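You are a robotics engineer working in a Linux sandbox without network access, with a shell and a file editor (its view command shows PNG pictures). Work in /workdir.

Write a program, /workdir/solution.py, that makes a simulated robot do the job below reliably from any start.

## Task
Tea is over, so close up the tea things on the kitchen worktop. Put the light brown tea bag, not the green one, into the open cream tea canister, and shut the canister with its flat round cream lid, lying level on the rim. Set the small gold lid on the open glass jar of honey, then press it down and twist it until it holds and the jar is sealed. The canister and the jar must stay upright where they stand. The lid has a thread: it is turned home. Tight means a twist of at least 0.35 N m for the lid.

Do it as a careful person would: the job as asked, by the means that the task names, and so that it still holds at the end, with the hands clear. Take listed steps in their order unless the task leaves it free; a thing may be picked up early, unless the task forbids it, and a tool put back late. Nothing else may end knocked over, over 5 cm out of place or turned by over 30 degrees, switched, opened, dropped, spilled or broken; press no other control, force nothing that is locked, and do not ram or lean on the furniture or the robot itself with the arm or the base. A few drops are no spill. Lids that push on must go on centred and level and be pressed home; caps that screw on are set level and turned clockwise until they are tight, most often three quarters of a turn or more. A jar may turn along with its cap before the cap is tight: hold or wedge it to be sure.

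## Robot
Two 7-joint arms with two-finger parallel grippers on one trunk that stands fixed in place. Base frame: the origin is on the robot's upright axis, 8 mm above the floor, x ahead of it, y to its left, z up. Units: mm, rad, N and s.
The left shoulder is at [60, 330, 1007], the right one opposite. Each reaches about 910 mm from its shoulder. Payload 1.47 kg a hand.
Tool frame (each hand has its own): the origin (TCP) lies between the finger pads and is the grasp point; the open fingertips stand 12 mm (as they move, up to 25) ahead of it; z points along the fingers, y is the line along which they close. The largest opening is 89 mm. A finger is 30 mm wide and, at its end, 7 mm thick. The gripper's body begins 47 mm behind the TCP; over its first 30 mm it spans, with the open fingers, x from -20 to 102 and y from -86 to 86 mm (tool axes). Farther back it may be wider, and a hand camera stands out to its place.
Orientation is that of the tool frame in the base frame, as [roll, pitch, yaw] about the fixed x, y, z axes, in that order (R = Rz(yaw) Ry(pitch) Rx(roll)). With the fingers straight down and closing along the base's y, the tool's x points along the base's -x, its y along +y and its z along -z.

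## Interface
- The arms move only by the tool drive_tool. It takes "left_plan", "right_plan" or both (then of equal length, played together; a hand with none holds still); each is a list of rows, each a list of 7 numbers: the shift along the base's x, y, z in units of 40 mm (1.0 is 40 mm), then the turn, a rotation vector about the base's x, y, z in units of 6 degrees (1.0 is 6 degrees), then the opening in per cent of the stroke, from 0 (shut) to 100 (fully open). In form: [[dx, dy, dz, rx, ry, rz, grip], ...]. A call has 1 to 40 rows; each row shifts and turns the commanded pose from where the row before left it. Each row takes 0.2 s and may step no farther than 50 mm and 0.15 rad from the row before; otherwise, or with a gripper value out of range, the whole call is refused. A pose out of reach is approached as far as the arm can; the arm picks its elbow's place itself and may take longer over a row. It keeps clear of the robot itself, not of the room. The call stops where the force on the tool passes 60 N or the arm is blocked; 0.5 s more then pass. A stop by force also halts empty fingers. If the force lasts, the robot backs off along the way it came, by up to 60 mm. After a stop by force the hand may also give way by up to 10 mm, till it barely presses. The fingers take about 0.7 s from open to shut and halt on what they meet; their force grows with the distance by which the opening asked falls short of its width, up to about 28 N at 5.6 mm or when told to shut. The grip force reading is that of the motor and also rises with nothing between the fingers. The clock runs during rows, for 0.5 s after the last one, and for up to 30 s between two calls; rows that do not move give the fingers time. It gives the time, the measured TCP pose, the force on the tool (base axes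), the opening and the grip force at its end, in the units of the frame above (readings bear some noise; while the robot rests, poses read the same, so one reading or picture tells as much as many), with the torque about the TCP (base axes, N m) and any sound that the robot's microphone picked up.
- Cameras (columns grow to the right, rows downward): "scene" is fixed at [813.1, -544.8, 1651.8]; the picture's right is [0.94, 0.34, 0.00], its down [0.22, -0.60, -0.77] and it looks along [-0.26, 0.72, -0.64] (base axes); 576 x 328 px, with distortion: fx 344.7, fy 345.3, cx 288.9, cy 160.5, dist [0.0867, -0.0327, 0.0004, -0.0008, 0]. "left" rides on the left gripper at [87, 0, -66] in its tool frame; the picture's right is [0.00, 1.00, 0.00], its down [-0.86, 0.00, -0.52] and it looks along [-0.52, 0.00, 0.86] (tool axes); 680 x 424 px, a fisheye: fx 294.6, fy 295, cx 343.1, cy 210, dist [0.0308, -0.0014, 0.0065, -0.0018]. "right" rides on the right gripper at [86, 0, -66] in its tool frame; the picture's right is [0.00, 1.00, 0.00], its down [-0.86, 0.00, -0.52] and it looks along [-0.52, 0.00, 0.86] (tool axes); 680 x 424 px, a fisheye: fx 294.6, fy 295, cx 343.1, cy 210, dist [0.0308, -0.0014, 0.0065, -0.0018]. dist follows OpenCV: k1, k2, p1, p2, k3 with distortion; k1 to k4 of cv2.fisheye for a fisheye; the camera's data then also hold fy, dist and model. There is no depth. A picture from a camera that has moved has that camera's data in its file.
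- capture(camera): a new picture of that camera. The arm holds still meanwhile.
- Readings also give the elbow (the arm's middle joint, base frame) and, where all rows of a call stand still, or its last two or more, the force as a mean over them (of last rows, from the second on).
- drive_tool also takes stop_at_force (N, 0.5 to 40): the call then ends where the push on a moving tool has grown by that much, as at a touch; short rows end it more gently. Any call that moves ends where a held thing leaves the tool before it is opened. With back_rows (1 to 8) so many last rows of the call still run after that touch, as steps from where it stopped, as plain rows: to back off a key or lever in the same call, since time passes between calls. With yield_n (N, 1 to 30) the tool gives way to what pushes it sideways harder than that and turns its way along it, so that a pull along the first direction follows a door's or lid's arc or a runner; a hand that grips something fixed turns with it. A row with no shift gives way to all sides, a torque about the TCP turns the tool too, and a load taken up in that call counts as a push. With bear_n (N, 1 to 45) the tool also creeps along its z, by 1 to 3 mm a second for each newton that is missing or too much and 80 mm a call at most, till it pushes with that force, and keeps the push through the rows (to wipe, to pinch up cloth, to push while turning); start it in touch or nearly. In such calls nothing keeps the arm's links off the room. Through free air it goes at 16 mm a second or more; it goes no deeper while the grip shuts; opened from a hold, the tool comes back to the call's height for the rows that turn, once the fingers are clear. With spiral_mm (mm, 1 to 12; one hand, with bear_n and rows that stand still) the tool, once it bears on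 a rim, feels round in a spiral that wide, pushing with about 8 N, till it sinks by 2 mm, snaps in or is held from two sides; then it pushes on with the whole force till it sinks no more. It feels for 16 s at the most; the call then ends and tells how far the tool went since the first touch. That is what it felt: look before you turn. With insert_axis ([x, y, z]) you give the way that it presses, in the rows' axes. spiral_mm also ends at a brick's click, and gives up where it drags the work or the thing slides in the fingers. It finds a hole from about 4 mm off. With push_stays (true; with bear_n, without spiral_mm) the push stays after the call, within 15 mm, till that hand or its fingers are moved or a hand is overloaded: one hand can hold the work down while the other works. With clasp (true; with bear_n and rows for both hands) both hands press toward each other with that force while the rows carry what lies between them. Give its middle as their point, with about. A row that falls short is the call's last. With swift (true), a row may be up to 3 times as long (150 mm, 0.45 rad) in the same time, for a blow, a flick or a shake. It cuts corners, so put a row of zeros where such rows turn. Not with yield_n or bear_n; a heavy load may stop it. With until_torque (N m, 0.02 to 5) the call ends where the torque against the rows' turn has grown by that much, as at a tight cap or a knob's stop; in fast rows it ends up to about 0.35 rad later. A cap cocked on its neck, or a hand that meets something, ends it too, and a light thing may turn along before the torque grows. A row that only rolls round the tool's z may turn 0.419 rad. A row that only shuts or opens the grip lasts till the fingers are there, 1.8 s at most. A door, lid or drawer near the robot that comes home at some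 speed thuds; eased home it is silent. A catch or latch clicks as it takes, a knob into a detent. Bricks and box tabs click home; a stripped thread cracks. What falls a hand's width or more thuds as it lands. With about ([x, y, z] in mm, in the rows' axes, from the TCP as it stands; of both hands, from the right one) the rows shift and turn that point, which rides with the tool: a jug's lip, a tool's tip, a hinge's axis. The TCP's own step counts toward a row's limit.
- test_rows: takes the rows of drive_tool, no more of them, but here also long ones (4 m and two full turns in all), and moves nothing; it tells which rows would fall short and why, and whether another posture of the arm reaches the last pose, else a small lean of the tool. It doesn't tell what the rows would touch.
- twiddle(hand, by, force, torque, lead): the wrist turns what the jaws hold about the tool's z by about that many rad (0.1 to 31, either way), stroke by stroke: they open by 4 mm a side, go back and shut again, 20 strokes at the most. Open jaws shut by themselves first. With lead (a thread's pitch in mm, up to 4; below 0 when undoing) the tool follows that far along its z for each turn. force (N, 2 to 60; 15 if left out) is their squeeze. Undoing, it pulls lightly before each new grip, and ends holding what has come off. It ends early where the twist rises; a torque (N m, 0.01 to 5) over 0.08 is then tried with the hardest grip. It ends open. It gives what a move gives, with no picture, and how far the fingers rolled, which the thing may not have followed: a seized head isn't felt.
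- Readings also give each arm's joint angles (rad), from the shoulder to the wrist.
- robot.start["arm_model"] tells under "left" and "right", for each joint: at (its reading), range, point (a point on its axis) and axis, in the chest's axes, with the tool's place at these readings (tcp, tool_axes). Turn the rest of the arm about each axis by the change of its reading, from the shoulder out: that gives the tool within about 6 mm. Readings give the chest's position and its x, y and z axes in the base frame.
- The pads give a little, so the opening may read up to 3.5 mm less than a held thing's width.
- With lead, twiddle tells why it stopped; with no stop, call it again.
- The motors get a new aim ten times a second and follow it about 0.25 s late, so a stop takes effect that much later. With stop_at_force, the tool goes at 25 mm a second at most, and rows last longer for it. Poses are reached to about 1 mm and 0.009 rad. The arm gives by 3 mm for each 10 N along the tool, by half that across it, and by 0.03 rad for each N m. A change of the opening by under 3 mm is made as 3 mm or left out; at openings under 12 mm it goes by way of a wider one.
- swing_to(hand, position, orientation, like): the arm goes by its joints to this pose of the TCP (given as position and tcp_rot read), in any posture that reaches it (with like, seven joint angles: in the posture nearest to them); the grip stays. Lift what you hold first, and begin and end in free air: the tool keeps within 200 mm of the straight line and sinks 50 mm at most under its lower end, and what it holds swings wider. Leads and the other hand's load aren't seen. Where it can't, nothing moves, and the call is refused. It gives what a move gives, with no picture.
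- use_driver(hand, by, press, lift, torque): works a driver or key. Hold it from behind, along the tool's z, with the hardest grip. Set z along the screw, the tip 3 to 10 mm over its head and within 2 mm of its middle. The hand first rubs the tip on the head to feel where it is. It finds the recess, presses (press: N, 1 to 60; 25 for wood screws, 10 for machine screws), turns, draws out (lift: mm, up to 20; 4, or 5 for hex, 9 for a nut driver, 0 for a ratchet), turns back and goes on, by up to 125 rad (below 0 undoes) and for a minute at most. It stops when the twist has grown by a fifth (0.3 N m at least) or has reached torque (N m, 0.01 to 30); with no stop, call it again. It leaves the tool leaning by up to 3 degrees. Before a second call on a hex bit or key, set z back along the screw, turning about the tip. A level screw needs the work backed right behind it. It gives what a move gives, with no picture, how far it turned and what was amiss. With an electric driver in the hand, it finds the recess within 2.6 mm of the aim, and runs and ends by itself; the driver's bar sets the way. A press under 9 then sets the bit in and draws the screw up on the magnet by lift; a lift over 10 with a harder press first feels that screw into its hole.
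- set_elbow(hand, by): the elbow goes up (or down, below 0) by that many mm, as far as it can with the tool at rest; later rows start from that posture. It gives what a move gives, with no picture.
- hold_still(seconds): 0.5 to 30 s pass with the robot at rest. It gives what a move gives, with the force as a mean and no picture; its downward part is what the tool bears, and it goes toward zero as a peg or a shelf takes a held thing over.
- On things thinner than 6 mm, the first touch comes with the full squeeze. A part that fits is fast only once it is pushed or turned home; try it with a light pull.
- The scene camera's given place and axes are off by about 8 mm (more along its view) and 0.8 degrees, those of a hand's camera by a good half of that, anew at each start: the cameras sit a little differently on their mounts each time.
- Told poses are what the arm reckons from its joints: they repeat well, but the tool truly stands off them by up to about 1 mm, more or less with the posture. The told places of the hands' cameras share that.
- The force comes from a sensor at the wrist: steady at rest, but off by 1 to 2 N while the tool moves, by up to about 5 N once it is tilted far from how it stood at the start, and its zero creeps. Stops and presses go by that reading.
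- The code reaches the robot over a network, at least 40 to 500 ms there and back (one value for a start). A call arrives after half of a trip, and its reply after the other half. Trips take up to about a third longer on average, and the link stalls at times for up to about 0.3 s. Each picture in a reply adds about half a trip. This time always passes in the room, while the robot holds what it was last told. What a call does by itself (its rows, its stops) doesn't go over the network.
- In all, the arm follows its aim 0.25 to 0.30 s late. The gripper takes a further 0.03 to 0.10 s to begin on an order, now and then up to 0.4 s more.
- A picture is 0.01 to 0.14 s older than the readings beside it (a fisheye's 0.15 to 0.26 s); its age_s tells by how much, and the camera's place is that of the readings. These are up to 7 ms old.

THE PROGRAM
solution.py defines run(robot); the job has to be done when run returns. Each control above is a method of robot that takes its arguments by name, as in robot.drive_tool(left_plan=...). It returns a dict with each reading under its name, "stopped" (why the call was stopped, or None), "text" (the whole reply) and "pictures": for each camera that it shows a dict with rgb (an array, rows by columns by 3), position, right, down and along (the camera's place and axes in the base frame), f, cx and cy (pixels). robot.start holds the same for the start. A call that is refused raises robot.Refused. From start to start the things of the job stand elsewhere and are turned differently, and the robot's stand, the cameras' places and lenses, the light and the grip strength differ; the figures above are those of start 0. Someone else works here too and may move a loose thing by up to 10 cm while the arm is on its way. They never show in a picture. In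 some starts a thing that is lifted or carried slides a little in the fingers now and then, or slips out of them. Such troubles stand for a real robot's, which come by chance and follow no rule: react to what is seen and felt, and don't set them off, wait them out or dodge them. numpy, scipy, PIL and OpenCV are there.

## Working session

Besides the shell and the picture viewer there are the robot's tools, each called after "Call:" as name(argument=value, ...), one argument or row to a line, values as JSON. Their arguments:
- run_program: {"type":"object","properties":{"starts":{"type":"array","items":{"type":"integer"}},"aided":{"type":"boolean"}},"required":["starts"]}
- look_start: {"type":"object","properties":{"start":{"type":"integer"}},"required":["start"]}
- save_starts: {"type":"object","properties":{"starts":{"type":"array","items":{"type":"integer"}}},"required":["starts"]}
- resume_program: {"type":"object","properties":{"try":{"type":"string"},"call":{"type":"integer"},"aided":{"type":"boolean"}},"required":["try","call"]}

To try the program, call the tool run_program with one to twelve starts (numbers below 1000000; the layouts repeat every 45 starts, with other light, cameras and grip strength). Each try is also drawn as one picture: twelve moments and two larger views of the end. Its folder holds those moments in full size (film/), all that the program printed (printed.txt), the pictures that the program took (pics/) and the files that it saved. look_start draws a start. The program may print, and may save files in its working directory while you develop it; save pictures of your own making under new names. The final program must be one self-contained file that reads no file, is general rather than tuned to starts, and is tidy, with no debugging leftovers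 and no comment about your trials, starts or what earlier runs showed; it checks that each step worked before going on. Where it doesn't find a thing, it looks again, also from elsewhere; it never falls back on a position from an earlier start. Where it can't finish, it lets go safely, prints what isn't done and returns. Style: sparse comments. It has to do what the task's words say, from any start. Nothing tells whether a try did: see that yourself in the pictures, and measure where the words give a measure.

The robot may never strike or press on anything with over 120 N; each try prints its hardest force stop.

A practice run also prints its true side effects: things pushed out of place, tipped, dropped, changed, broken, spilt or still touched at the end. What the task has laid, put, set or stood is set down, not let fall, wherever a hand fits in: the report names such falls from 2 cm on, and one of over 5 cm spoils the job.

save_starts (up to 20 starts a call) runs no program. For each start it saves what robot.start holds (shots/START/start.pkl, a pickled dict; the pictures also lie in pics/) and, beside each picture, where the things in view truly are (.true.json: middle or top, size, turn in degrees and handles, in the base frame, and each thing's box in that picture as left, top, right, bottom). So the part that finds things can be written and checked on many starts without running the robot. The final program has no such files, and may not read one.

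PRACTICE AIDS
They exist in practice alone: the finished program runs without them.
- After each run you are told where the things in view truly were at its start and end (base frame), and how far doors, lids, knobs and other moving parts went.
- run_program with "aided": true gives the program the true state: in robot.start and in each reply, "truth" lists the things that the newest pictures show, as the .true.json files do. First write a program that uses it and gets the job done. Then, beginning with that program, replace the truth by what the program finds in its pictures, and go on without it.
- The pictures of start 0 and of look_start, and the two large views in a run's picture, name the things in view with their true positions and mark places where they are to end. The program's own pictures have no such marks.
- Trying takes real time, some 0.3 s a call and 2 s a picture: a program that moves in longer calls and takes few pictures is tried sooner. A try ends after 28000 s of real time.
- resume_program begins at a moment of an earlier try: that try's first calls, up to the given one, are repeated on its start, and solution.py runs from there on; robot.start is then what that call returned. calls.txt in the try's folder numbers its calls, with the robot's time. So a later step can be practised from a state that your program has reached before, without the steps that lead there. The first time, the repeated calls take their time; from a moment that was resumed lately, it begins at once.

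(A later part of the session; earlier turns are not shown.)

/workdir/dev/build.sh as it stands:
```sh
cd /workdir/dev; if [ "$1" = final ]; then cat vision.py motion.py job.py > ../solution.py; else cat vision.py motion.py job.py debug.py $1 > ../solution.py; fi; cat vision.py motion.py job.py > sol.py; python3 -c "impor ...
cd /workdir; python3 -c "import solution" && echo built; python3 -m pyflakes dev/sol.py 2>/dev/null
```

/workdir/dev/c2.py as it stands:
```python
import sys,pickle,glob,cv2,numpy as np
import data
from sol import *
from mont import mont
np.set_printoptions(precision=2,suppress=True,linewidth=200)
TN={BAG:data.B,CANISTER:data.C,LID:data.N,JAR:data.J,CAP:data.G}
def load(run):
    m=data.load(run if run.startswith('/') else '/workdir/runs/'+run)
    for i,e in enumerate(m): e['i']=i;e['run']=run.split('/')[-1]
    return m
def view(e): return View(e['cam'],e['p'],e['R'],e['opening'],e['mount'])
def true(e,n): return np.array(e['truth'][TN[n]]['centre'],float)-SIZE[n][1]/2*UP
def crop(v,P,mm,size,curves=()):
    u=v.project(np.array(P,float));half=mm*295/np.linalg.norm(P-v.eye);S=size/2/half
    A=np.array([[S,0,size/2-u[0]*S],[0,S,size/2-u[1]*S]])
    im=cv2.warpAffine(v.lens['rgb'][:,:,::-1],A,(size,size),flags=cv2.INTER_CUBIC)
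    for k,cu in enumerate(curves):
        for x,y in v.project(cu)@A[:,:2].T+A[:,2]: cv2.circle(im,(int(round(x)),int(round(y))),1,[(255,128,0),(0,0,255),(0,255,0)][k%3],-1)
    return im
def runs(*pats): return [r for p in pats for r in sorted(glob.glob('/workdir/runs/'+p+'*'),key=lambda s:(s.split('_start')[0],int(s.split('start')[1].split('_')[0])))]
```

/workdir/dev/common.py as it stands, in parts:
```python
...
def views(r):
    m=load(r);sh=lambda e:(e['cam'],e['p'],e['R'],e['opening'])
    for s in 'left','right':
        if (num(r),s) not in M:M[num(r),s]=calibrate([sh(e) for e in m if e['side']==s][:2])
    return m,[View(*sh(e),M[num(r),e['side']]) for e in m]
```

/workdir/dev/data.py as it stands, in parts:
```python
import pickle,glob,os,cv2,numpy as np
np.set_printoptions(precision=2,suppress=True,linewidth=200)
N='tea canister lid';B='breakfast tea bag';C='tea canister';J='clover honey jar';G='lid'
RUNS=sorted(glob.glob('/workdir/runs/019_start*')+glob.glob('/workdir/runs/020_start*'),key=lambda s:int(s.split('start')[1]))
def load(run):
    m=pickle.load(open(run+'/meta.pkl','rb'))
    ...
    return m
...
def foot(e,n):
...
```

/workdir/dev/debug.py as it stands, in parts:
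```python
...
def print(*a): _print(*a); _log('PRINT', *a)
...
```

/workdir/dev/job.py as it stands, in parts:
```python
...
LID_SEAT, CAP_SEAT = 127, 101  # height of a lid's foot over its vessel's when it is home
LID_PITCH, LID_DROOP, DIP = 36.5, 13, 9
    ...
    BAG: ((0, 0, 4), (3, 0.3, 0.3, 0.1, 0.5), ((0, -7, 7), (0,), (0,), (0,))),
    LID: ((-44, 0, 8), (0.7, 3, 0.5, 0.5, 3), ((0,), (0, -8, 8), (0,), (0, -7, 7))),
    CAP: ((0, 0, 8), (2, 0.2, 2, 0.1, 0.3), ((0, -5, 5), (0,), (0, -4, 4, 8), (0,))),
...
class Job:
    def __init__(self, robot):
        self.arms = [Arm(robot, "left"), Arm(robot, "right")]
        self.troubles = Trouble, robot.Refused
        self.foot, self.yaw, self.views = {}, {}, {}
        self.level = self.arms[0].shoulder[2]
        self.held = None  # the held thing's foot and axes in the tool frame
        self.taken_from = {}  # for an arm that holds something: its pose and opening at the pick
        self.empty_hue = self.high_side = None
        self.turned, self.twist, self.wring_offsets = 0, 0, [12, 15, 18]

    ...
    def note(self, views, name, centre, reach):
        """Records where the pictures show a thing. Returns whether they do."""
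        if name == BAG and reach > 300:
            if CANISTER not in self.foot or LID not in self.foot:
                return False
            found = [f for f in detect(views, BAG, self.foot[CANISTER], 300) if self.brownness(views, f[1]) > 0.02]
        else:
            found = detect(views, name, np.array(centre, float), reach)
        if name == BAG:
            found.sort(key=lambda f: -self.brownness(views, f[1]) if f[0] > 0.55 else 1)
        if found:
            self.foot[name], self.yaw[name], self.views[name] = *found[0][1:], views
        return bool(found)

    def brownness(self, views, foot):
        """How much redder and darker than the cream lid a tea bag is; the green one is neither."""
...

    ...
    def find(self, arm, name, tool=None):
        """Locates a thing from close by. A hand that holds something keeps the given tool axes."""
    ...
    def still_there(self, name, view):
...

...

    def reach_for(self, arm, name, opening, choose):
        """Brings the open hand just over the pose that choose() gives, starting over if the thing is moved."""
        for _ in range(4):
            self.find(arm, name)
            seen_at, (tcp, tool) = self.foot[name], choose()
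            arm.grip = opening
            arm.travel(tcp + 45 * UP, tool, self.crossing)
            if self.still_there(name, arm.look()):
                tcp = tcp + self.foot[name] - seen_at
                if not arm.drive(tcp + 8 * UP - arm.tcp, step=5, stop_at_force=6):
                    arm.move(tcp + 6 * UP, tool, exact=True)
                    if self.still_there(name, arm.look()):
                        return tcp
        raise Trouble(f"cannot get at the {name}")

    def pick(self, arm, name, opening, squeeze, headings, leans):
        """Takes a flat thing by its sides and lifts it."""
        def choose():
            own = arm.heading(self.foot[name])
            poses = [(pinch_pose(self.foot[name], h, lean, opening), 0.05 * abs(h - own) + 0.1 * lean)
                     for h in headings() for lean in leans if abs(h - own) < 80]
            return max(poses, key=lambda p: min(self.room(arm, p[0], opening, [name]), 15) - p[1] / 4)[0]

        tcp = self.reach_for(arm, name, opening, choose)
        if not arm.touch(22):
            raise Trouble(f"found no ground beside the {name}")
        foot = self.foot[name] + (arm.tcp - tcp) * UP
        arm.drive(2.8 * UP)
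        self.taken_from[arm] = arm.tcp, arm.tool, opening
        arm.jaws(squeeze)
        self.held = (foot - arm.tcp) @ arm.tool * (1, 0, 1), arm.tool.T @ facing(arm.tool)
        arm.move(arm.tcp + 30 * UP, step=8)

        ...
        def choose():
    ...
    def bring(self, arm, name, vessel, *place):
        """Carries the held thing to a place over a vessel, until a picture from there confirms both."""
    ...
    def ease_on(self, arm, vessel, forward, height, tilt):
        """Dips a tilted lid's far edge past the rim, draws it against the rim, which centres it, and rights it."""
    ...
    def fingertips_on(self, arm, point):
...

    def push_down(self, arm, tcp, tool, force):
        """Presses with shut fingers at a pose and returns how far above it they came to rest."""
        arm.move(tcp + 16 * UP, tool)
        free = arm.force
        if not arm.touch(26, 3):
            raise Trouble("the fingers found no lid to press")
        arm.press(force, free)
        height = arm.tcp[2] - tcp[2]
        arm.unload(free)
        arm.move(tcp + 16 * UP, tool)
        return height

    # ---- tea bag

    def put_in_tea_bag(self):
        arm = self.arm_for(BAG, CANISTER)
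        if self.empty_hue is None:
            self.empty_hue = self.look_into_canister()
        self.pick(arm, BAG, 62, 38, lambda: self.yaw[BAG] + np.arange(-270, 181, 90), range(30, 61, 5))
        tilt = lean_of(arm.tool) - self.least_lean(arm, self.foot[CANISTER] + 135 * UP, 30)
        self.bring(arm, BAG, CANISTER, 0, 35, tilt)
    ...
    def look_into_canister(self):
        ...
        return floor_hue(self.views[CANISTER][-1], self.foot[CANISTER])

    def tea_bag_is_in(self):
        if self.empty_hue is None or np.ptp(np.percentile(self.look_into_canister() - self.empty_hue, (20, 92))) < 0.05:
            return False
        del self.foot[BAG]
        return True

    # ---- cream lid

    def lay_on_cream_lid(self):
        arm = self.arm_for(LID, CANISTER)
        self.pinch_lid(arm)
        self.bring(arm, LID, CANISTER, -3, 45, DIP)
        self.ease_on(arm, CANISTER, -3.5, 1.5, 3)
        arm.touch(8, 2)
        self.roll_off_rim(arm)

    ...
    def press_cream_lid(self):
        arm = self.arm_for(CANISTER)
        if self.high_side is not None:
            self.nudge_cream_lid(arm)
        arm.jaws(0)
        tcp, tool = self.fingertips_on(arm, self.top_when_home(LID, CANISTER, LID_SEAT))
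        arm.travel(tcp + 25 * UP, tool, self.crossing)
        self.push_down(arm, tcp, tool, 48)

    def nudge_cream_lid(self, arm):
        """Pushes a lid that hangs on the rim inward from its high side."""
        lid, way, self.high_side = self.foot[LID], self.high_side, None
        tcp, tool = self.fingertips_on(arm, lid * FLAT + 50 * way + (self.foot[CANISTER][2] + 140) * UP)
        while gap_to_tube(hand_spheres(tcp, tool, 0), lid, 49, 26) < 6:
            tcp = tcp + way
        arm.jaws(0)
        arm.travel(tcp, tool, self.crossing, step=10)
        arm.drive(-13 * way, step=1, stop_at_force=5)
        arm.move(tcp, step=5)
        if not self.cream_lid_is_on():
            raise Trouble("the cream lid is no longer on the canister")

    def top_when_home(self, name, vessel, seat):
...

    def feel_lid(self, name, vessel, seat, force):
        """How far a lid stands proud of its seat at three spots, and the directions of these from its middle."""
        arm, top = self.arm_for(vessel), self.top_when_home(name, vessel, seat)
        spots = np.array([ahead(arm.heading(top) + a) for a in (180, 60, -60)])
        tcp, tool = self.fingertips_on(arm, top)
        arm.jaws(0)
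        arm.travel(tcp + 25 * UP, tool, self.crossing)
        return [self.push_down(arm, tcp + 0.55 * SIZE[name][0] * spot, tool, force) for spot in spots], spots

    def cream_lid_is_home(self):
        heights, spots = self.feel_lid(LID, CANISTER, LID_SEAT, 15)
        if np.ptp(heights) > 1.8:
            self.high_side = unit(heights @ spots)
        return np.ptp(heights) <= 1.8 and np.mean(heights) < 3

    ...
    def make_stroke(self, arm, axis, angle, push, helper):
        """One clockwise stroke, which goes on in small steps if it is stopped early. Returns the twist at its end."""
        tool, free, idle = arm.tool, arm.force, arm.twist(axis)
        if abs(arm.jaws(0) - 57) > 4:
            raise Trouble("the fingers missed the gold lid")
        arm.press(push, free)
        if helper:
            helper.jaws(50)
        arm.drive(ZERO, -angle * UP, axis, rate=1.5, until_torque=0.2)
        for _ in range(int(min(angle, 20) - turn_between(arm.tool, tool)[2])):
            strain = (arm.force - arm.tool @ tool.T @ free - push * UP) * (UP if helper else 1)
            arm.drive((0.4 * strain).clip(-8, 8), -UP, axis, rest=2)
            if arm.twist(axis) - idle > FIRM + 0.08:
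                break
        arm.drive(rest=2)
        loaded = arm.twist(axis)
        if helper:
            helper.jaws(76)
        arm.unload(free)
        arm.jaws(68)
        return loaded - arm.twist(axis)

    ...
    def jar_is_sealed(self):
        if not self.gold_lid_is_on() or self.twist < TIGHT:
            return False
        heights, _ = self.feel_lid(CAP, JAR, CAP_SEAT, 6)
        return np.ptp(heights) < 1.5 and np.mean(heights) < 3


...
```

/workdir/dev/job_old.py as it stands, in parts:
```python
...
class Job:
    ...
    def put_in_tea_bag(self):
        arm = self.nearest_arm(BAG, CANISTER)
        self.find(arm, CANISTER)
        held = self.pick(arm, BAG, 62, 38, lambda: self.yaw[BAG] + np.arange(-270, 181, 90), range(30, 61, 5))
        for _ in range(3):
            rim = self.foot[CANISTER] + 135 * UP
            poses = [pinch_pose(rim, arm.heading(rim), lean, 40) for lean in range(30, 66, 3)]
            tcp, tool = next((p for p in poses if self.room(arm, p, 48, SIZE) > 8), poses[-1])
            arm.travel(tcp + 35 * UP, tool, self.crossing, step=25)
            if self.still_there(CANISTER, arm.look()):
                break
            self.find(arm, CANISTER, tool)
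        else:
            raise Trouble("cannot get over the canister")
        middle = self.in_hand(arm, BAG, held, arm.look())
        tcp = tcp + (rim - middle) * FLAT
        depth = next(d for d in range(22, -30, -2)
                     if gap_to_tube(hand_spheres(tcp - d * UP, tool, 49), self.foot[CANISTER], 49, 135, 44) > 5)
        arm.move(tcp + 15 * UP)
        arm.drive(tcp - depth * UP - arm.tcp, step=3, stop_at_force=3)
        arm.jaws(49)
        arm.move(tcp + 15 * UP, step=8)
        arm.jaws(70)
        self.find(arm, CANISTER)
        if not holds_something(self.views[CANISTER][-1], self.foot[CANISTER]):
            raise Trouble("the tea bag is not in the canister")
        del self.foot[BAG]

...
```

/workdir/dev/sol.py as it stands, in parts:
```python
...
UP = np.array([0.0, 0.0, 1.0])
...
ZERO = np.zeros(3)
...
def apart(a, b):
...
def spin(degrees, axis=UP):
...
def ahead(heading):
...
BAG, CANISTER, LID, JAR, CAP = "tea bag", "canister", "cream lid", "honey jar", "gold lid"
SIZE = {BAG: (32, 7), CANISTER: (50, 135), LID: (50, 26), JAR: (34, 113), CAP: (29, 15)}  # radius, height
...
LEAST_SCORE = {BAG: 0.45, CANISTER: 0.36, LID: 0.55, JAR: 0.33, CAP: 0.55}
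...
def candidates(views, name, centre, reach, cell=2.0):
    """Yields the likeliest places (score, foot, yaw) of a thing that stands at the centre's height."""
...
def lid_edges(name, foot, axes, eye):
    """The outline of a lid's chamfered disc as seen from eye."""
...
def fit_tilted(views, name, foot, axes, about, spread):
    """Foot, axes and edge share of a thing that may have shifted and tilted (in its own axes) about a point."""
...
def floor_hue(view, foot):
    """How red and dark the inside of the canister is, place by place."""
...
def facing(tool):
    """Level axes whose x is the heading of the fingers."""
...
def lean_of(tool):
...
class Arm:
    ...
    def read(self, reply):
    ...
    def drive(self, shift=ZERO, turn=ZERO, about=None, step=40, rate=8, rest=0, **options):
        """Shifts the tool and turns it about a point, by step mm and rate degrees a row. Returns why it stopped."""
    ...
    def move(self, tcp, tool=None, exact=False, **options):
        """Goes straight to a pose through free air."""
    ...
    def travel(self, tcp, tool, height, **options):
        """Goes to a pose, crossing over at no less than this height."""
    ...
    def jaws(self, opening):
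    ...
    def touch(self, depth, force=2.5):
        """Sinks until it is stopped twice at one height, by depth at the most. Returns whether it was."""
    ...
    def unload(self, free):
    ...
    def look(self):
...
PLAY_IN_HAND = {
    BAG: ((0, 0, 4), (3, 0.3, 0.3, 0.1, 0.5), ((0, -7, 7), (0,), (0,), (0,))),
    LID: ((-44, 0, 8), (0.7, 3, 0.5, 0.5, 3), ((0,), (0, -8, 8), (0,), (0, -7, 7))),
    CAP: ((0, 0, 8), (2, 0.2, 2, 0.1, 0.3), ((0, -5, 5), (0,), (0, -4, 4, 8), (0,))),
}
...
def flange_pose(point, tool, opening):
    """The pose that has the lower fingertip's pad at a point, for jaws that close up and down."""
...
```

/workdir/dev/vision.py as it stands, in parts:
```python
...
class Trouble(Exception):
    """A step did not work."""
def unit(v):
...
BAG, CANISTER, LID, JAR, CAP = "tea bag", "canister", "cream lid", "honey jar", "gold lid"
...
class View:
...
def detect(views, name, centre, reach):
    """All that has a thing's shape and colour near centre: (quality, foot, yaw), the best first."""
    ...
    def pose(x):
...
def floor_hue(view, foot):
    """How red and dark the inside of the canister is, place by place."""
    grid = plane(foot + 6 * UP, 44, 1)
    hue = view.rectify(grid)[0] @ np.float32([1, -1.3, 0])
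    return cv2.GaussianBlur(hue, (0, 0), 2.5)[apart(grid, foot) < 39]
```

```bash
cd /workdir/dev; python3 lg.py 038_start124 'pinch_lid|nudge' 0 50 2>/dev/null | sed -E 's/ Tz \S+//; s/ p \[[^]]*\]//; s/: the force on.*/T/' | awk '($1>=84 && $1<=120) || (/SHOT .*:/ && $1>120) || /nudge/' | cut -c1-150; grep -a -n "SHOT\|NOTE" ../runs/038_start124/log.txt | tail -4 | cut -c1-200;  sed -n '205,268p' ../runs/038_start124/log.txt | grep -a "^l" | awk 'NR%4==0' | sed -E 's/^([lr] \w+<\w+)\S*/\1/; s/ +/ /g; s/ Tz.*//; s/ d \[[^]]*\]//'
```

```text
84 l move<reach_for d [1. 0.5 0.] F [1.1 -1.2 -0.1] op 27.5 G 0.0 
85 l move<reach_for d [-0.5 -0.3 -0.3] F [1.3 -1.1 -0.1] op 27.5 G 0.1 
86 SHOT 21 
87 STILL cream lid True ['0.92', '0.76', '0.88'] err [0.7 -0.5 -0.6]
88 l touch<pinch_lid d [0.2 -0.1 -4.3] F [1.4 -1.1 0.4] op 27.2 G 0.1 TOUCH
89 l touch<pinch_lid d [-0.1 0. -0.1] F [1.7 -1.1 0.5] op 27.2 G 0.2 T
90 l pinch_lid<lay_on_cream_lid d [20.6 -1.5 -0.1] F [1.3 -1. -0.3] op 27.5 G 0.0 
91 l jaws<pinch_lid d [0.6 0.6 2.2] F [1.3 -1.1 1.6] op 21.6 G 27.7 
92 l move<pinch_lid d [9.2 -0.3 27.9] F [1.4 -1.1 -0.1] op 18.4 G 27.5 
93 l move<pinch_lid d [-0.3 0.1 148.4] F [1.3 -1.1 -0.5] op 18.4 G 27.9 
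94 SHOT 22 tea bag:[804,173,931]/-99/0 canister:[806,172,991]/6/0 cream lid:[706,291,1099]/7/25
95 HELD cream lid [0.3 1.1 68.1] from [0.3 1.1 68.1] share 0.42 tilt 13.0 25 err [1.8 0.3 8.8]
96 l move<travel d [94.9 -108.5 3.2] F [1.2 -1.2 -0.4] op 18.4 G 27.8 
97 SHOT 23 cream lid:[802,175,1107]/-1/20
98 HELD cream lid [0.3 1.1 68.1] from [0.3 1.1 68.1] share 0.36 tilt 8.8 20 err [1.6 -0.4 8.3]
99 STILL canister False ['0.86', '0.90', '0.23'] err [-1.9 2.3 -0.5]
100 l move<travel d [-0.1 -70.7 -2.4] F [1.4 -1. -0.7] op 18.4 G 28.2 
101 SHOT 24 cream lid:[802,104,1104]/-1/20
102 l move<travel d [15.5 67.6 -1.2] F [1.1 -1.6 -0.5] op 18.4 G 27.6 
103 SHOT 25 cream lid:[817,172,1103]/-1/20
104 NOTE canister True [806.5 172.8 923.4] err [0.5 0.8 -0.1]
105 l move<travel d [-12.4 2.2 4.2] F [1.3 -1.2 -0.7] op 18.4 G 28.1 
106 SHOT 26 cream lid:[805,174,1107]/-1/21
107 HELD cream lid [0.3 1.1 68.1] from [0.3 1.1 68.1] share 0.36 tilt 9.2 21 err [1.4 -0.5 8.5]
108 STILL canister True ['0.72', '0.24', '0.61'] err [0.7 0.9 -0.3]
109 l move<ease_on d [-1.7 0.4 -22.6] F [1.3 -1.3 -0.7] op 18.4 G 27.6 
110 l move<ease_on d [0.9 -0.5 -10.7] F [1.1 -1. -0.3] op 18.4 G 27.9 
111 l touch<ease_on d [-0.3 -0.7 -3.2] F [1.2 -1.1 0.2] op 18.0 G 27.7 T
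112 l touch<ease_on d [1. 0.7 -0.4] F [1.3 -1. -0.4] op 0.0 G 23.7 T
113 l ease_on<lay_on_cream_lid d [4.4 -1.4 0.4] F [1.3 -1.2 -0.2] op 0.0 G 23.1 
114 l ease_on<lay_on_cream_lid d [-2.9 1.2 -10.7] F [1.4 -1. -0.3] op 0.0 G 22.4 
115 l touch<lay_on_cream_lid d [0.5 -0.4 -8.4] F [1.3 -1.2 -0.2] op 0.0 G 22.8 
116 l move<roll_off_rim d [2. -0.3 4.9] F [1.5 -1. -0.2] op 7.9 G 0.1 
117 l move<roll_off_rim d [3.4 -0.9 4.2] F [1.4 -1.2 -0.2] op 14.8 G 0.0 
118 l move<roll_off_rim d [3.2 -0.3 4.1] F [0.9 -1.1 -0.2] op 22.0 G 0.1 
119 l move<roll_off_rim d [4.7 -1. 2.4] F [1. -0.9 -0.2] op 28.8 G 0.1 
120 l move<roll_off_rim d [4.9 -0.8 2.1] F [0.9 -0.8 -0.1] op 36.7 G 0.0 
125 SHOT 27 tea bag:[861,159,931]/-97/0 canister:[870,158,991]/8/0 cream lid:[869,158,1068]/-2/5
200 l jaws<nudge_cream_lid d [0. 0. 0.1] F [1.3 -1.1 -0.3] op 0.0 G 23.0 
204 l nudge_cream_lid<press_cream_lid d [13.2 -0.1 -0.1] F [1.1 -0.8 -0.1] op 0.0 G 22.8 
205 l move<nudge_cream_lid d [-13.4 0.1 0.4] F [1.1 -0.9 -0.2] op 0.0 G 22.6 
208 SHOT 31 tea bag:[866,159,931]/-97/0 canister:[875,158,991]/8/0 cream lid:[875,158,1067]/-2/4
134:NOTE cream lid True [ 869.6  158.  1052.7] err [ 0.6  0.  -2.3]
209:SHOT 31 tea bag:[866.0, 159.0, 931.0]/-97.0/0 canister:[875.0, 158.0, 991.0]/8.0/0 cream lid:[875.0, 158.0, 1067.0]/-2.0/4 honey jar:[795.0, -145.0, 980.0]/-30.0/0 gold lid:[772.0, -272.0, 931.0]/
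211:SHOT 32 tea bag:[866.0, 159.0, 931.0]/-97.0/0 canister:[875.0, 158.0, 991.0]/8.0/0 cream lid:[875.0, 158.0, 1067.0]/-2.0/4 honey jar:[795.0, -145.0, 980.0]/-30.0/0 gold lid:[772.0, -272.0, 931.0]/
212:NOTE cream lid True [ 875.3  157.8 1053.2] err [ 0.3 -0.2 -0.8]
l move<travel p [ 811.5 98.3 1133.5] F [ 1.1 -1.1 -0.5]
l move<push_down p [ 864.5 159.9 1119.1] F [ 1.5 -1.2 -0.3]
l press<push_down p [ 863.8 160.1 1105.6] F [ 1. -1.1 10.9]
l press<push_down p [ 862.7 160.5 1105. ] F [ 1.5 -1.3 6.8]
l press<push_down p [ 863.1 161. 1104.4] F [ 0.9 -0.9 25.7]
l press<push_down p [ 861.2 161.1 1103.2] F [ 1.3 -1.1 20.9]
l move<push_down p [ 865.3 160.2 1114.8] F [ 1.3 -1.1 -0.4]
l move<travel p [ 864.8 160.4 1128.3] F [ 1.4 -1. -0.6]
l press<push_down p [ 837.6 166. 1107.8] F [ 1.2 -1. 5.5]
l press<push_down p [ 837.8 166. 1107.5] F [ 0.4 -1.1 13. ]
l move<push_down p [ 882.9 180.3 1118.2] F [ 1.4 -1.1 -0.4]
l press<push_down p [ 882.9 180.4 1103.1] F [ 1.6 -1.5 7.2]
l press<push_down p [ 884.6 180.4 1096.7] F [ 2.7 -1.2 10. ]
l press<push_down p [ 887.7 180.5 1089.9] F [ 2.4 -1.2 10.8]
l unload<push_down p [ 889.1 180.1 1089.4] F [ 1.8 -1.2 2.9]
```

```bash
cd /workdir/dev; cat > t.py <<'E'
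from c2 import *
m=load('038_start124');ims=[]
for e in m[22],m[23],m[26]:
    v=view(e);tool=e['R'];tcp=e['p'];tip=tcp-flange_pose(ZERO,tool,e['opening'])[0];F=facing(tool);out=[]
    base=lean_of(tool)-53.5
    for droop in (6,13,20,27):
      for dy in (0,-8,8):
        axes=F@spin(droop-base,(0,1,0));foot=tip+axes@(44,dy,-8)
        f,a,s=fit_tilted([v],LID,foot,axes,tip+dy*axes[:,1],PLAY_IN_HAND[LID][1]);out.append((s,droop,dy,f,a))
    s,droop,dy,f,a=max(out,key=lambda o:o[0])
    print(np.round([o[0] for o in out],2),droop,dy,np.degrees(np.arcsin(-a[2,0])),e['truth'][TN[LID]]['tilt'],(f+13*a[:,2]-13*UP-true(e,LID))@F)
    ims.append(crop(v,true(e,LID)+13*UP,75,330,[lid_edges(LID,f,a,v.eye)[0]]))
cv2.imwrite('o.png',np.hstack(ims))
E
python3 t.py
```

```text
[0.19 0.21 0.23 0.42 0.31 0.37 0.4  0.26 0.38 0.96 0.96 0.96] 27 -8 25.05965380158226 25 [ 0.65  0.47 -0.08]
[0.23 0.23 0.25 0.36 0.23 0.37 0.29 0.34 0.23 0.79 0.68 0.59] 27 0 20.7576381047543 20 [ 0.96  0.07 -0.39]
[0.19 0.26 0.31 0.33 0.24 0.28 0.33 0.27 0.32 0.8  0.75 0.56] 27 0 21.246925898861704 21 [ 0.49  0.16 -0.39]
```

View /workdir/dev/o.png

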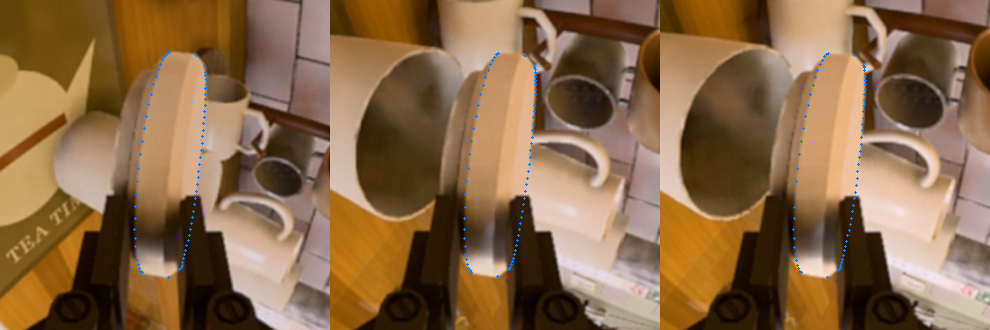

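```bash
cd /workdir/dev; grep -a "STILL gold\|STILL tea" ../runs/038*/log.txt | sed -E 's/.*start//; s/.log.txt:STILL//; s/ +/ /g' | awk '!/^134 gold/ || ++n<7' | tr -d "'" ; sed -n '79,84p' ../runs/038_start116/log.txt | sed -E 's/^([lr] \w+<\w+)\S*/\1/; s/ +/ /g; s/ Tz \S+//; s/ p \[[^]]*\]//; s/ q .*//' | cut -c1-110; cat > t.py <<'E'
from c2 import *
ims=[]
m=[e for e in load('038_start134') if e['tag'].startswith('look<reach_for<pick<set_on')][:3]
for e in m:
    v=view(e);T=true(e,CAP);ims.append(crop(v,T+8*UP,50,260,[lid_edges(CAP,T,np.eye(3),v.eye)[0]]));print(e['p']-T,lean_of(e['R']))
for r in '130','132':
  for e in [e for e in load('038_start'+r) if e['tag'].startswith('look<reach_for<pick<put')][1:2]:
    v=view(e);T=true(e,BAG);ims.append(crop(v,T+4*UP,50,260));print(e['p']-T,e['foot'][BAG]-T)
cv2.imwrite('o.png',np.hstack(ims))
E
python3 t.py
```

```text
114 tea bag True [0.98, 0.91, 0.97] err [ 1.2 0.2 -0.8]
114 tea bag True [0.98, 0.89, 0.75] err [ 1.2 0.4 -0.4]
114 gold lid True [0.85, 1.00, 1.00] err [ 0.7 -0.7 0.6]
114 gold lid True [0.82, 1.00, 0.94] err [ 0.5 -0.7 1. ]
116 tea bag True [0.97, 0.93, 0.92] err [ 1. 0.6 -0.6]
116 tea bag True [1.00, 0.92, 0.98] err [ 0.4 1. -1.6]
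116 gold lid True [0.78, 1.00, 0.85] err [0.5 1.5 2.3]
116 gold lid True [0.79, 1.00, 0.73] err [0.5 1.4 2.2]
118 tea bag True [0.97, 0.95, 0.96] err [-0.6 -0. -1.7]
118 tea bag True [0.98, 0.95, 0.92] err [-0.6 0. -1.3]
121 tea bag True [0.92, 0.94, 0.97] err [-0.1 1.5 -2. ]
121 tea bag True [0.97, 0.93, 0.88] err [-0.4 1.6 -1.2]
124 tea bag False [0.95, 0.91, 0.20] err [-38. -57.9 -3.1]
124 tea bag True [0.89, 0.82, 0.73] err [ 1.2 0.5 -2.8]
124 tea bag True [0.75, 0.87, 0.76] err [ 0. 0.7 -1.4]
130 tea bag True [0.97, 0.86, 0.83] err [ 1.4 0.4 -0.4]
130 tea bag False [0.92, 0.88, 0.32] err [-40.6 -50.6 -0.4]
130 tea bag True [0.90, 0.84, 0.74] err [ 1.1 -0.2 1.7]
130 tea bag True [0.75, 0.81, 0.84] err [ 1. 0. -1.3]
130 gold lid True [0.93, 1.00, 1.00] err [ 0.3 -0.8 1.2]
130 gold lid True [0.94, 1.00, 0.57] err [ 0.1 -0.7 1.7]
132 tea bag True [0.94, 0.95, 0.95] err [ 0. -0.1 -0.3]
132 tea bag False [0.96, 0.93, 0.26] err [27. 31.9 -0.3]
132 tea bag True [1.00, 0.92, 1.00] err [-0.1 -0.7 -1.5]
132 tea bag True [0.98, 0.96, 0.98] err [ 0.1 -0.8 -0.9]
132 gold lid True [0.82, 0.98, 0.90] err [ 0.7 -0.1 2.5]
132 gold lid True [0.84, 0.98, 0.83] err [ 0.8 -0.2 3. ]
134 tea bag True [1.00, 0.95, 0.79] err [ 1.3 0.1 -0.2]
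134 tea bag True [0.97, 0.93, 0.83] err [ 1.2 -0.1 -0.2]
134 gold lid True [0.87, 0.99, 0.64] err [1.8 0.5 2.1]
134 gold lid False [0.93, 1.00, 0.36] err [1.8 0.5 2.1]
134 gold lid False [0.91, 0.99, 0.46] err [2.5 1.2 0.3]
134 gold lid True [0.89, 1.00, 0.75] err [1.6 0.3 2.1]
134 gold lid False [0.90, 0.99, 0.27] err [1.6 0.3 2.1]
134 gold lid True [0.92, 0.96, 0.66] err [1.9 0.1 2.5]
217 tea bag True [0.95, 0.95, 0.93] err [ 0.4 0.4 -0.1]
217 tea bag True [0.93, 0.95, 0.77] err [ 0.2 0.6 -0. ]
217 gold lid True [0.78, 0.99, 0.93] err [ 0.8 -1. 1.5]
217 gold lid True [0.81, 0.99, 0.93] err [ 0.7 -0.8 1.8]
98 tea bag True [0.95, 0.91, 0.91] err [ 2.4 -1. 1.3]
98 tea bag True [0.95, 0.96, 0.84] err [ 2.4 -1.1 1.6]
l pinch_lid<lay_on_cream_lid d [19.8 -3.3 0. ] F [ 0. 0.4 -1.1] op 27.7 G 0.1
l jaws<pinch_lid d [ 0. -0.1 -0.1] F [-0.1 0.5 -1. ] op 22.4 G 21.2
l move<pinch_lid d [ 9.5 -1.8 30.4] F [-0.1 0.2 -1.7] op 22.4 G 21.7
l move<pinch_lid d [-0.4 -0.1 49.5] F [-0.1 -0.2 -0.9] op 0.0 G 18.3
l move<pinch_lid d [ 0.9 -0.2 100.3] F [-0.1 0.2 -1.1] op 0.0 G 17.9
SHOT 19 tea bag:[743.0, 88.0, 928.0]/-109.0/0 canister:[744.0, 89.0, 988.0]/-6.0/0 cream lid:[680.0, 225.0, 93
[-1.   0.2 70. ] 43.71761686632371
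[-1.2 -0.2 32.3] 44.11776060205894
[-0.9  0.2 68.8] 43.773986050340504
[-39.2 -50.2  31. ] [-40.64 -50.56  -0.4 ]
[28.3 32.2 31.4] [27.04 31.9  -0.35]
```

View /workdir/dev/o.png

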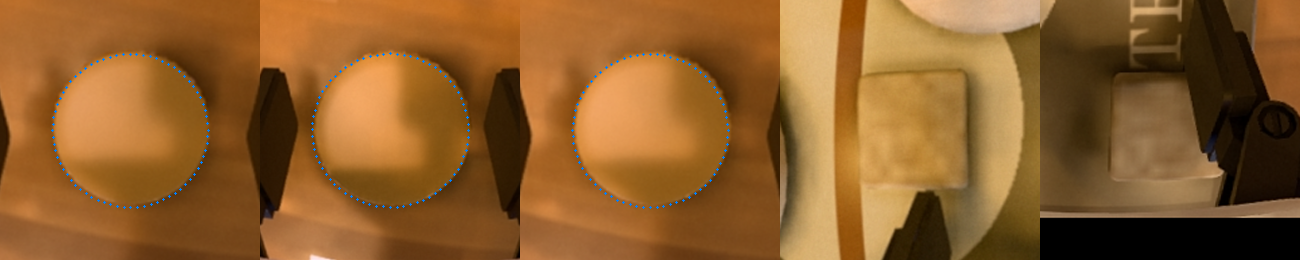

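```bash
cd /workdir/dev; cat > t.py <<'E'
from c2 import *
import sol
for k in LEAST_SCORE: LEAST_SCORE[k]=-1
rng=np.random.default_rng(0)
R={n:([],[]) for n in (CAP,BAG,LID)}
for r in runs('038','037','028','024'):
    m=load(r)
    for n,tag in (CAP,'look<reach_for<pick<set_on'),(BAG,'look<reach_for<pick<put'),(LID,'look<reach_for<pinch'):
        for e in [e for e in m if e['tag'].startswith(tag)][:6]:
            v=view(e);T=true(e,n)
            if apart(T,e['foot'][n])>5: R[n][1].append(next(candidates([v],n,e['foot'][n],3-SIZE[n][0]+60))[0] if 0 else 0);continue
            def sc(c):
                return max([s for s,f,y in candidates([v],n,c,4) if apart(f,c)<5],default=0)
            R[n][0].append(sc(e['foot'][n]))
            R[n][1].append(max(sc(T+d*ahead(rng.uniform(0,360))) for d in (12,25,45)))
for n in R: print(n,np.sort(R[n][0])[:10],np.median(R[n][0]),np.sort(R[n][1])[-6:])
E
python3 t.py
```

```text
gold lid [0.46 0.48 0.49 0.49 0.54 0.54 0.56 0.58 0.59 0.6 ] 0.8000148314514094 [0.24 0.27 0.28 0.29 0.31 0.32]
tea bag [0.52 0.53 0.55 0.56 0.57 0.58 0.6  0.6  0.62 0.62] 0.671147335066679 [0.3  0.34 0.39 0.4  0.42 0.48]
cream lid [0.22 0.24 0.25 0.26 0.26 0.27 0.27 0.27 0.27 0.28] 0.39217230953070575 [0.23 0.24 0.24 0.25 0.26 0.47]
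```

```bash
cd /workdir/dev; python3 - <<'E'
j=open('job.py').read()
def rep(a,b):
    global j
    assert j.count(a)==1,a
    j=j.replace(a,b)
rep("((0,), (0, -8, 8), (0,), (0, -7, 7))","((0,), (0, -8, 8), (0,), range(-8, 21, 4))")
a=j.index('    def reach_for(');b=j.index('    def pick(')
j=j[:a]+'''    def reach_for(self, arm, name, opening, choose):
        """Brings the open hand just over the pose that choose() gives, starting over if the thing seems moved."""
        seen_at = ZERO
        for _ in range(4):
            found_again = apart(seen_at, self.find(arm, name)) < 3
            seen_at, (tcp, tool) = self.foot[name], choose()
            arm.grip = opening
            arm.travel(tcp + 45 * UP, tool, self.crossing)
            if self.still_there(name, arm.look()) or found_again:
                tcp = tcp + self.foot[name] - seen_at
                if not arm.drive(tcp + 8 * UP - arm.tcp, step=5, stop_at_force=6):
                    arm.move(tcp + 6 * UP, tool, exact=True)
                    if self.still_there(name, arm.look()) or found_again:
                        return tcp
        raise Trouble(f"cannot get at the {name}")

'''+j[b:]
a=j.index('    def push_down(');b=j.index('    # ---- tea bag')
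j=j[:a]+'''    def push_down(self, arm, tcp, tool, force=0):
        """Touches or presses with shut fingers at a pose. Returns how far above it they first touched."""
        arm.move(tcp + 16 * UP, tool)
        free = arm.force
        if not arm.touch(26, 3):
            raise Trouble("the fingers found no lid")
        height = arm.tcp[2] - tcp[2]
        if force:
            arm.drive(rest=19, bear_n=force, insert_axis=[0, 0, -1])
            arm.unload(free)
        arm.move(tcp + 16 * UP, tool)
        return height

'''+j[b:]
rep('''        self.bring(arm, LID, CANISTER, -3, 45, DIP)
        self.ease_on(arm, CANISTER, -3.5, 1.5, 3)
        arm.touch(8, 2)
''','''        for _ in range(3):
            self.bring(arm, LID, CANISTER, -3, 45, DIP)
            self.ease_on(arm, CANISTER, -3.5, 3.5, 3)
            arm.touch(10, 2)
            if (arm.tcp + arm.tool @ self.held[0] - self.foot[CANISTER])[2] < SIZE[CANISTER][1] - 1.8:
                break
''')
rep('''        if self.high_side is not None:
            self.nudge_cream_lid(arm)
        arm.jaws(0)
        tcp, tool = self.fingertips_on(arm, self.top_when_home(LID, CANISTER, LID_SEAT))
        arm.travel(tcp + 25 * UP, tool, self.crossing)
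        self.push_down(arm, tcp, tool, 48)
''','''        if self.high_side.any():
            self.nudge_cream_lid(arm)
        arm.jaws(0)
        tcp, tool = self.fingertips_on(arm, self.top_when_home(LID, CANISTER, LID_SEAT) + 20 * self.high_side)
        arm.travel(tcp + 25 * UP, tool, self.crossing)
        self.push_down(arm, tcp, tool, 45)
''')
rep("        lid, way, self.high_side = self.foot[LID], self.high_side, None\n","        lid, way = self.foot[LID], self.high_side\n")
rep("self.empty_hue = self.high_side = None","self.empty_hue, self.high_side = None, ZERO")
rep('''        if np.ptp(heights) > 1.8:
            self.high_side = unit(heights @ spots)
''','''        self.high_side = unit(heights @ spots) if np.ptp(heights) > 1.8 else ZERO
''')
rep("def feel_lid(self, name, vessel, seat, force)","def feel_lid(self, name, vessel, seat)")
rep("spot, tool, force) for","spot, tool) for")
rep("LID_SEAT, 15)","LID_SEAT)");rep("CAP_SEAT, 6)","CAP_SEAT)")
rep('''        arm.drive(ZERO, -angle * UP, axis, rate=1.5, until_torque=0.2)
''','''        for _ in range(2):
            if arm.drive(ZERO, -angle / 2 * UP, axis, rate=2.5 if self.turned + angle < 225 else 0.8, until_torque=0.2):
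                break
''')
open('job.py','w').write(j)
v=open('vision.py').read()
v=v.replace("[apart(grid, foot) < 39]","[apart(grid, foot) < 38.9]")
open('vision.py','w').write(v)
E
python3 -c "print(38.9**2)"; sh build.sh; cat > t.py <<'E'
from c2 import *
class J(Job):
    def __init__(s): pass
j=J();B=[];G=[]
for r in runs('038','024','022'):
    m=load(r);idx=[i for i,e in enumerate(m) if e['tag'].startswith('look<views_of<find<reach_for<pick<put')]
    for i in idx[::2]:
        vs=[view(m[i]),view(m[i+1])];j.foot=m[i]['foot'];T=true(m[i+1],BAG)
        for q,f,y in detect(vs,BAG,T,130):
            (B if apart(f,T)<6 else G).append((round(float(j.brownness(vs,f)),2),round(float(q),2)))
print(sorted(B));print(sorted(G))
E
python3 t.py
```

```text
1513.2099999999998
built
[(0.08, 0.8), (0.09, 0.64), (0.09, 0.7), (0.1, 0.67), (0.1, 0.67), (0.1, 0.85), (0.11, 0.64), (0.11, 0.7), (0.11, 0.72), (0.12, 0.59), (0.12, 0.6), (0.12, 0.62), (0.12, 0.65), (0.12, 0.65), (0.13, 0.57), (0.13, 0.62), (0.13, 0.64), (0.14, 0.64), (0.16, 0.63), (0.16, 0.63), (0.16, 0.7), (0.17, 0.64), (0.17, 0.7), (0.18, 0.61)]
[(0.28, 0.35), (0.29, 0.42), (0.3, 0.39), (0.3, 0.43), (0.31, 0.35), (0.33, 0.38), (0.36, 0.37), (0.44, 0.43)]
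```

```bash
cd /workdir/dev; grep -ah "CALL look_into_canister 0" ../runs/*/log.txt | awk '{print $3}' | sort | tr '\n' ' '; python3 - <<'E'
j=open('job.py').read()
a=j.index("        if name == BAG and reach > 300:");b=j.index("        if found:\n")
j=j[:a]+'''        if name == BAG and reach > 300:
            if CANISTER not in self.foot or LID not in self.foot:
                return False
            centre, reach = self.foot[CANISTER], 300
        found = detect(views, name, np.array(centre, float), reach)
        if name == BAG:
            found = [f for f in found if self.brownness(views, f[1]) > 0.02]
            found.sort(key=lambda f: -self.brownness(views, f[1]) if f[0] > 0.55 else 1)
'''+j[b:]
open('job.py','w').write(j)
E
sh build.sh; cat > t.py <<'E'
from c2 import *
ims=[]
for r in '038_start130','038_start217','038_start98':
    m=[e for e in load(r) if 'look_into' in e['tag']]
    for e in m[1],m[3]: ims.append(crop(view(e),true(e,CANISTER)+60*UP,60,200))
cv2.imwrite('o.png',np.hstack(ims))
E
python3 t.py
```

```text
0.072 0.073 0.101 0.107 0.107 0.113 0.122 0.127 0.132 0.139 0.154 0.162 0.162 0.163 0.176 0.183 0.188 0.191 0.192 built
```

View /workdir/dev/o.png

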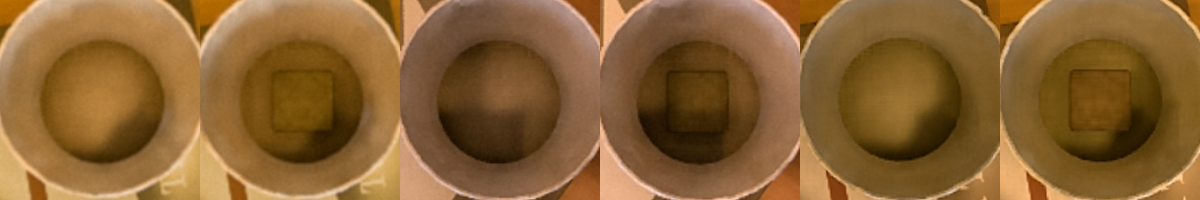

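```bash
cd /workdir/dev; grep -ah "^. put_in_tea_bag" ../runs/0{24,38}*/log.txt | sed -E 's/.* op (\S+) G (\S+).*/\1,\2/' | tr '\n' ' '; cat > t.py <<'E'
from c2 import *
LEAST_SCORE[BAG]=-1
E,F,H=[],[],[]
for r in runs('038','024','022'):
    m=[e for e in load(r) if 'look_into' in e['tag']]
    if len(m)<4: continue
    for e,l in (m[1],E),(m[-1],F):
        T=true(e,CANISTER);l.append(max([s for s,f,y in candidates([view(e)],BAG,T+3*UP,20,1.5) if apart(f,T)<22],default=0))
    T=true(m[1],CANISTER)
    H.append(np.ptp(np.percentile(floor_hue(view(m[1]),T)-floor_hue(view(m[1]),T+(2,1,0)),(20,92))))
print(np.sort(E),np.sort(F),np.sort(H),sep='\n')
E
python3 t.py
```

```text
r put_in_tea_bag<guarded<accomplish<run<run p [ 715.5 -469.2 1056.9] d [  2.3  -0.1 -46.1] F [-0.2 -0.3  0.1] Tz 0.03 op 40.5 q [-2.6 -0.4  2.2  1.6  0.5  0.8 -0.3]  l put_in_tea_bag<guarded<accomplish<run<run p [ 799.9  269.1 1065.8] d [ -1.7   0.4 -44.9] F [ 0.  -0.1  0. ] Tz 0.01 op 39.9 q [ 0.5  0.7 -0.6  1.1  0.5  0.9 -0.2]  l put_in_tea_bag<guarded<accomplish<run<run p [ 741.7  161.2 1063.4] d [ -0.2   0.  -46.9] F [ 0.2 -0.2 -0.1] Tz 0.02 op 38.9 q [ 1.   0.6 -1.1  1.4  0.8  0.9 -0.4]  l put_in_tea_bag<guarded<accomplish<run<run p [ 849.4  231.2 1059.9] d [  0.1  -0.4 -49.8] F [-0.4  0.   0.2] Tz -0.01 op 39.7 q [ 0.3  0.7 -0.3  1.   0.3  0.7 -0.1]  l put_in_tea_bag<guarded<accomplish<run<run p [ 774.5  159.6 1073.5] d [  0.4  -0.3 -46.1] F [ 0.6 -1.   0.7] Tz 0.05 op 40.0 q [ 0.5  0.6 -0.5  1.2  0.3  0.9 -0.2]  l put_in_tea_bag<guarded<accomplish<run<run p [ 804.7  304.7 1070.5] d [ -0.2  -0.1 -45.9] F [-0.3 -0.1  0. ] Tz 0.03 op 38.8 q [ 0.5  0.7 -0.7  1.1  0.6  1.  -0.3]  38.9,3.0 38.9,2.7 40.5,4.3 40.3,6.7 40.0,4.4 38.9,2.8 38.4,2.9 39.7,5.9 40.7,9.2 39.4,2.6 [0.26 0.29 0.4  0.42 0.43 0.45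 0.45 0.46 0.47 0.48 0.48 0.49 0.49 0.49 0.49 0.49 0.49 0.49 0.5  0.51]
[0.73 0.74 0.74 0.74 0.75 0.75 0.75 0.76 0.76 0.77 0.77 0.78 0.79 0.79 0.8  0.82 0.82 0.84 0.84 0.89]
[0.02 0.02 0.02 0.03 0.03 0.03 0.03 0.03 0.03 0.03 0.04 0.04 0.04 0.04 0.04 0.04 0.04 0.04 0.04 0.04]
```

```bash
cd /workdir/dev; python3 - <<'E'
j=open('job.py').read()
a=j.index("    def tea_bag_is_in(");b=j.index("    # ---- cream lid")
j=j[:a]+'''    def tea_bag_is_in(self):
        """Whether the canister's floor shows a square, or a new patch of colour as from a bag that leans."""
        if self.empty_hue is None:
            return False
        patch = np.ptp(np.percentile(self.look_into_canister() - self.empty_hue, (20, 92)))
        floor = self.foot[CANISTER] + 3 * UP
        squares = candidates(self.views[CANISTER][-1:], BAG, floor, 20, 1.5)
        if patch > 0.08 or any(score > 0.62 and apart(foot, floor) < 22 for score, foot, _ in squares):
            del self.foot[BAG]
        return BAG not in self.foot

'''+j[b:]
j=j.replace('''        self.troubles = Trouble, robot.Refused
''','''        self.troubles = Trouble, robot.Refused, ValueError, cv2.error
''')
open('job.py','w').write(j)
E
sh build.sh
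```

```text
built
```

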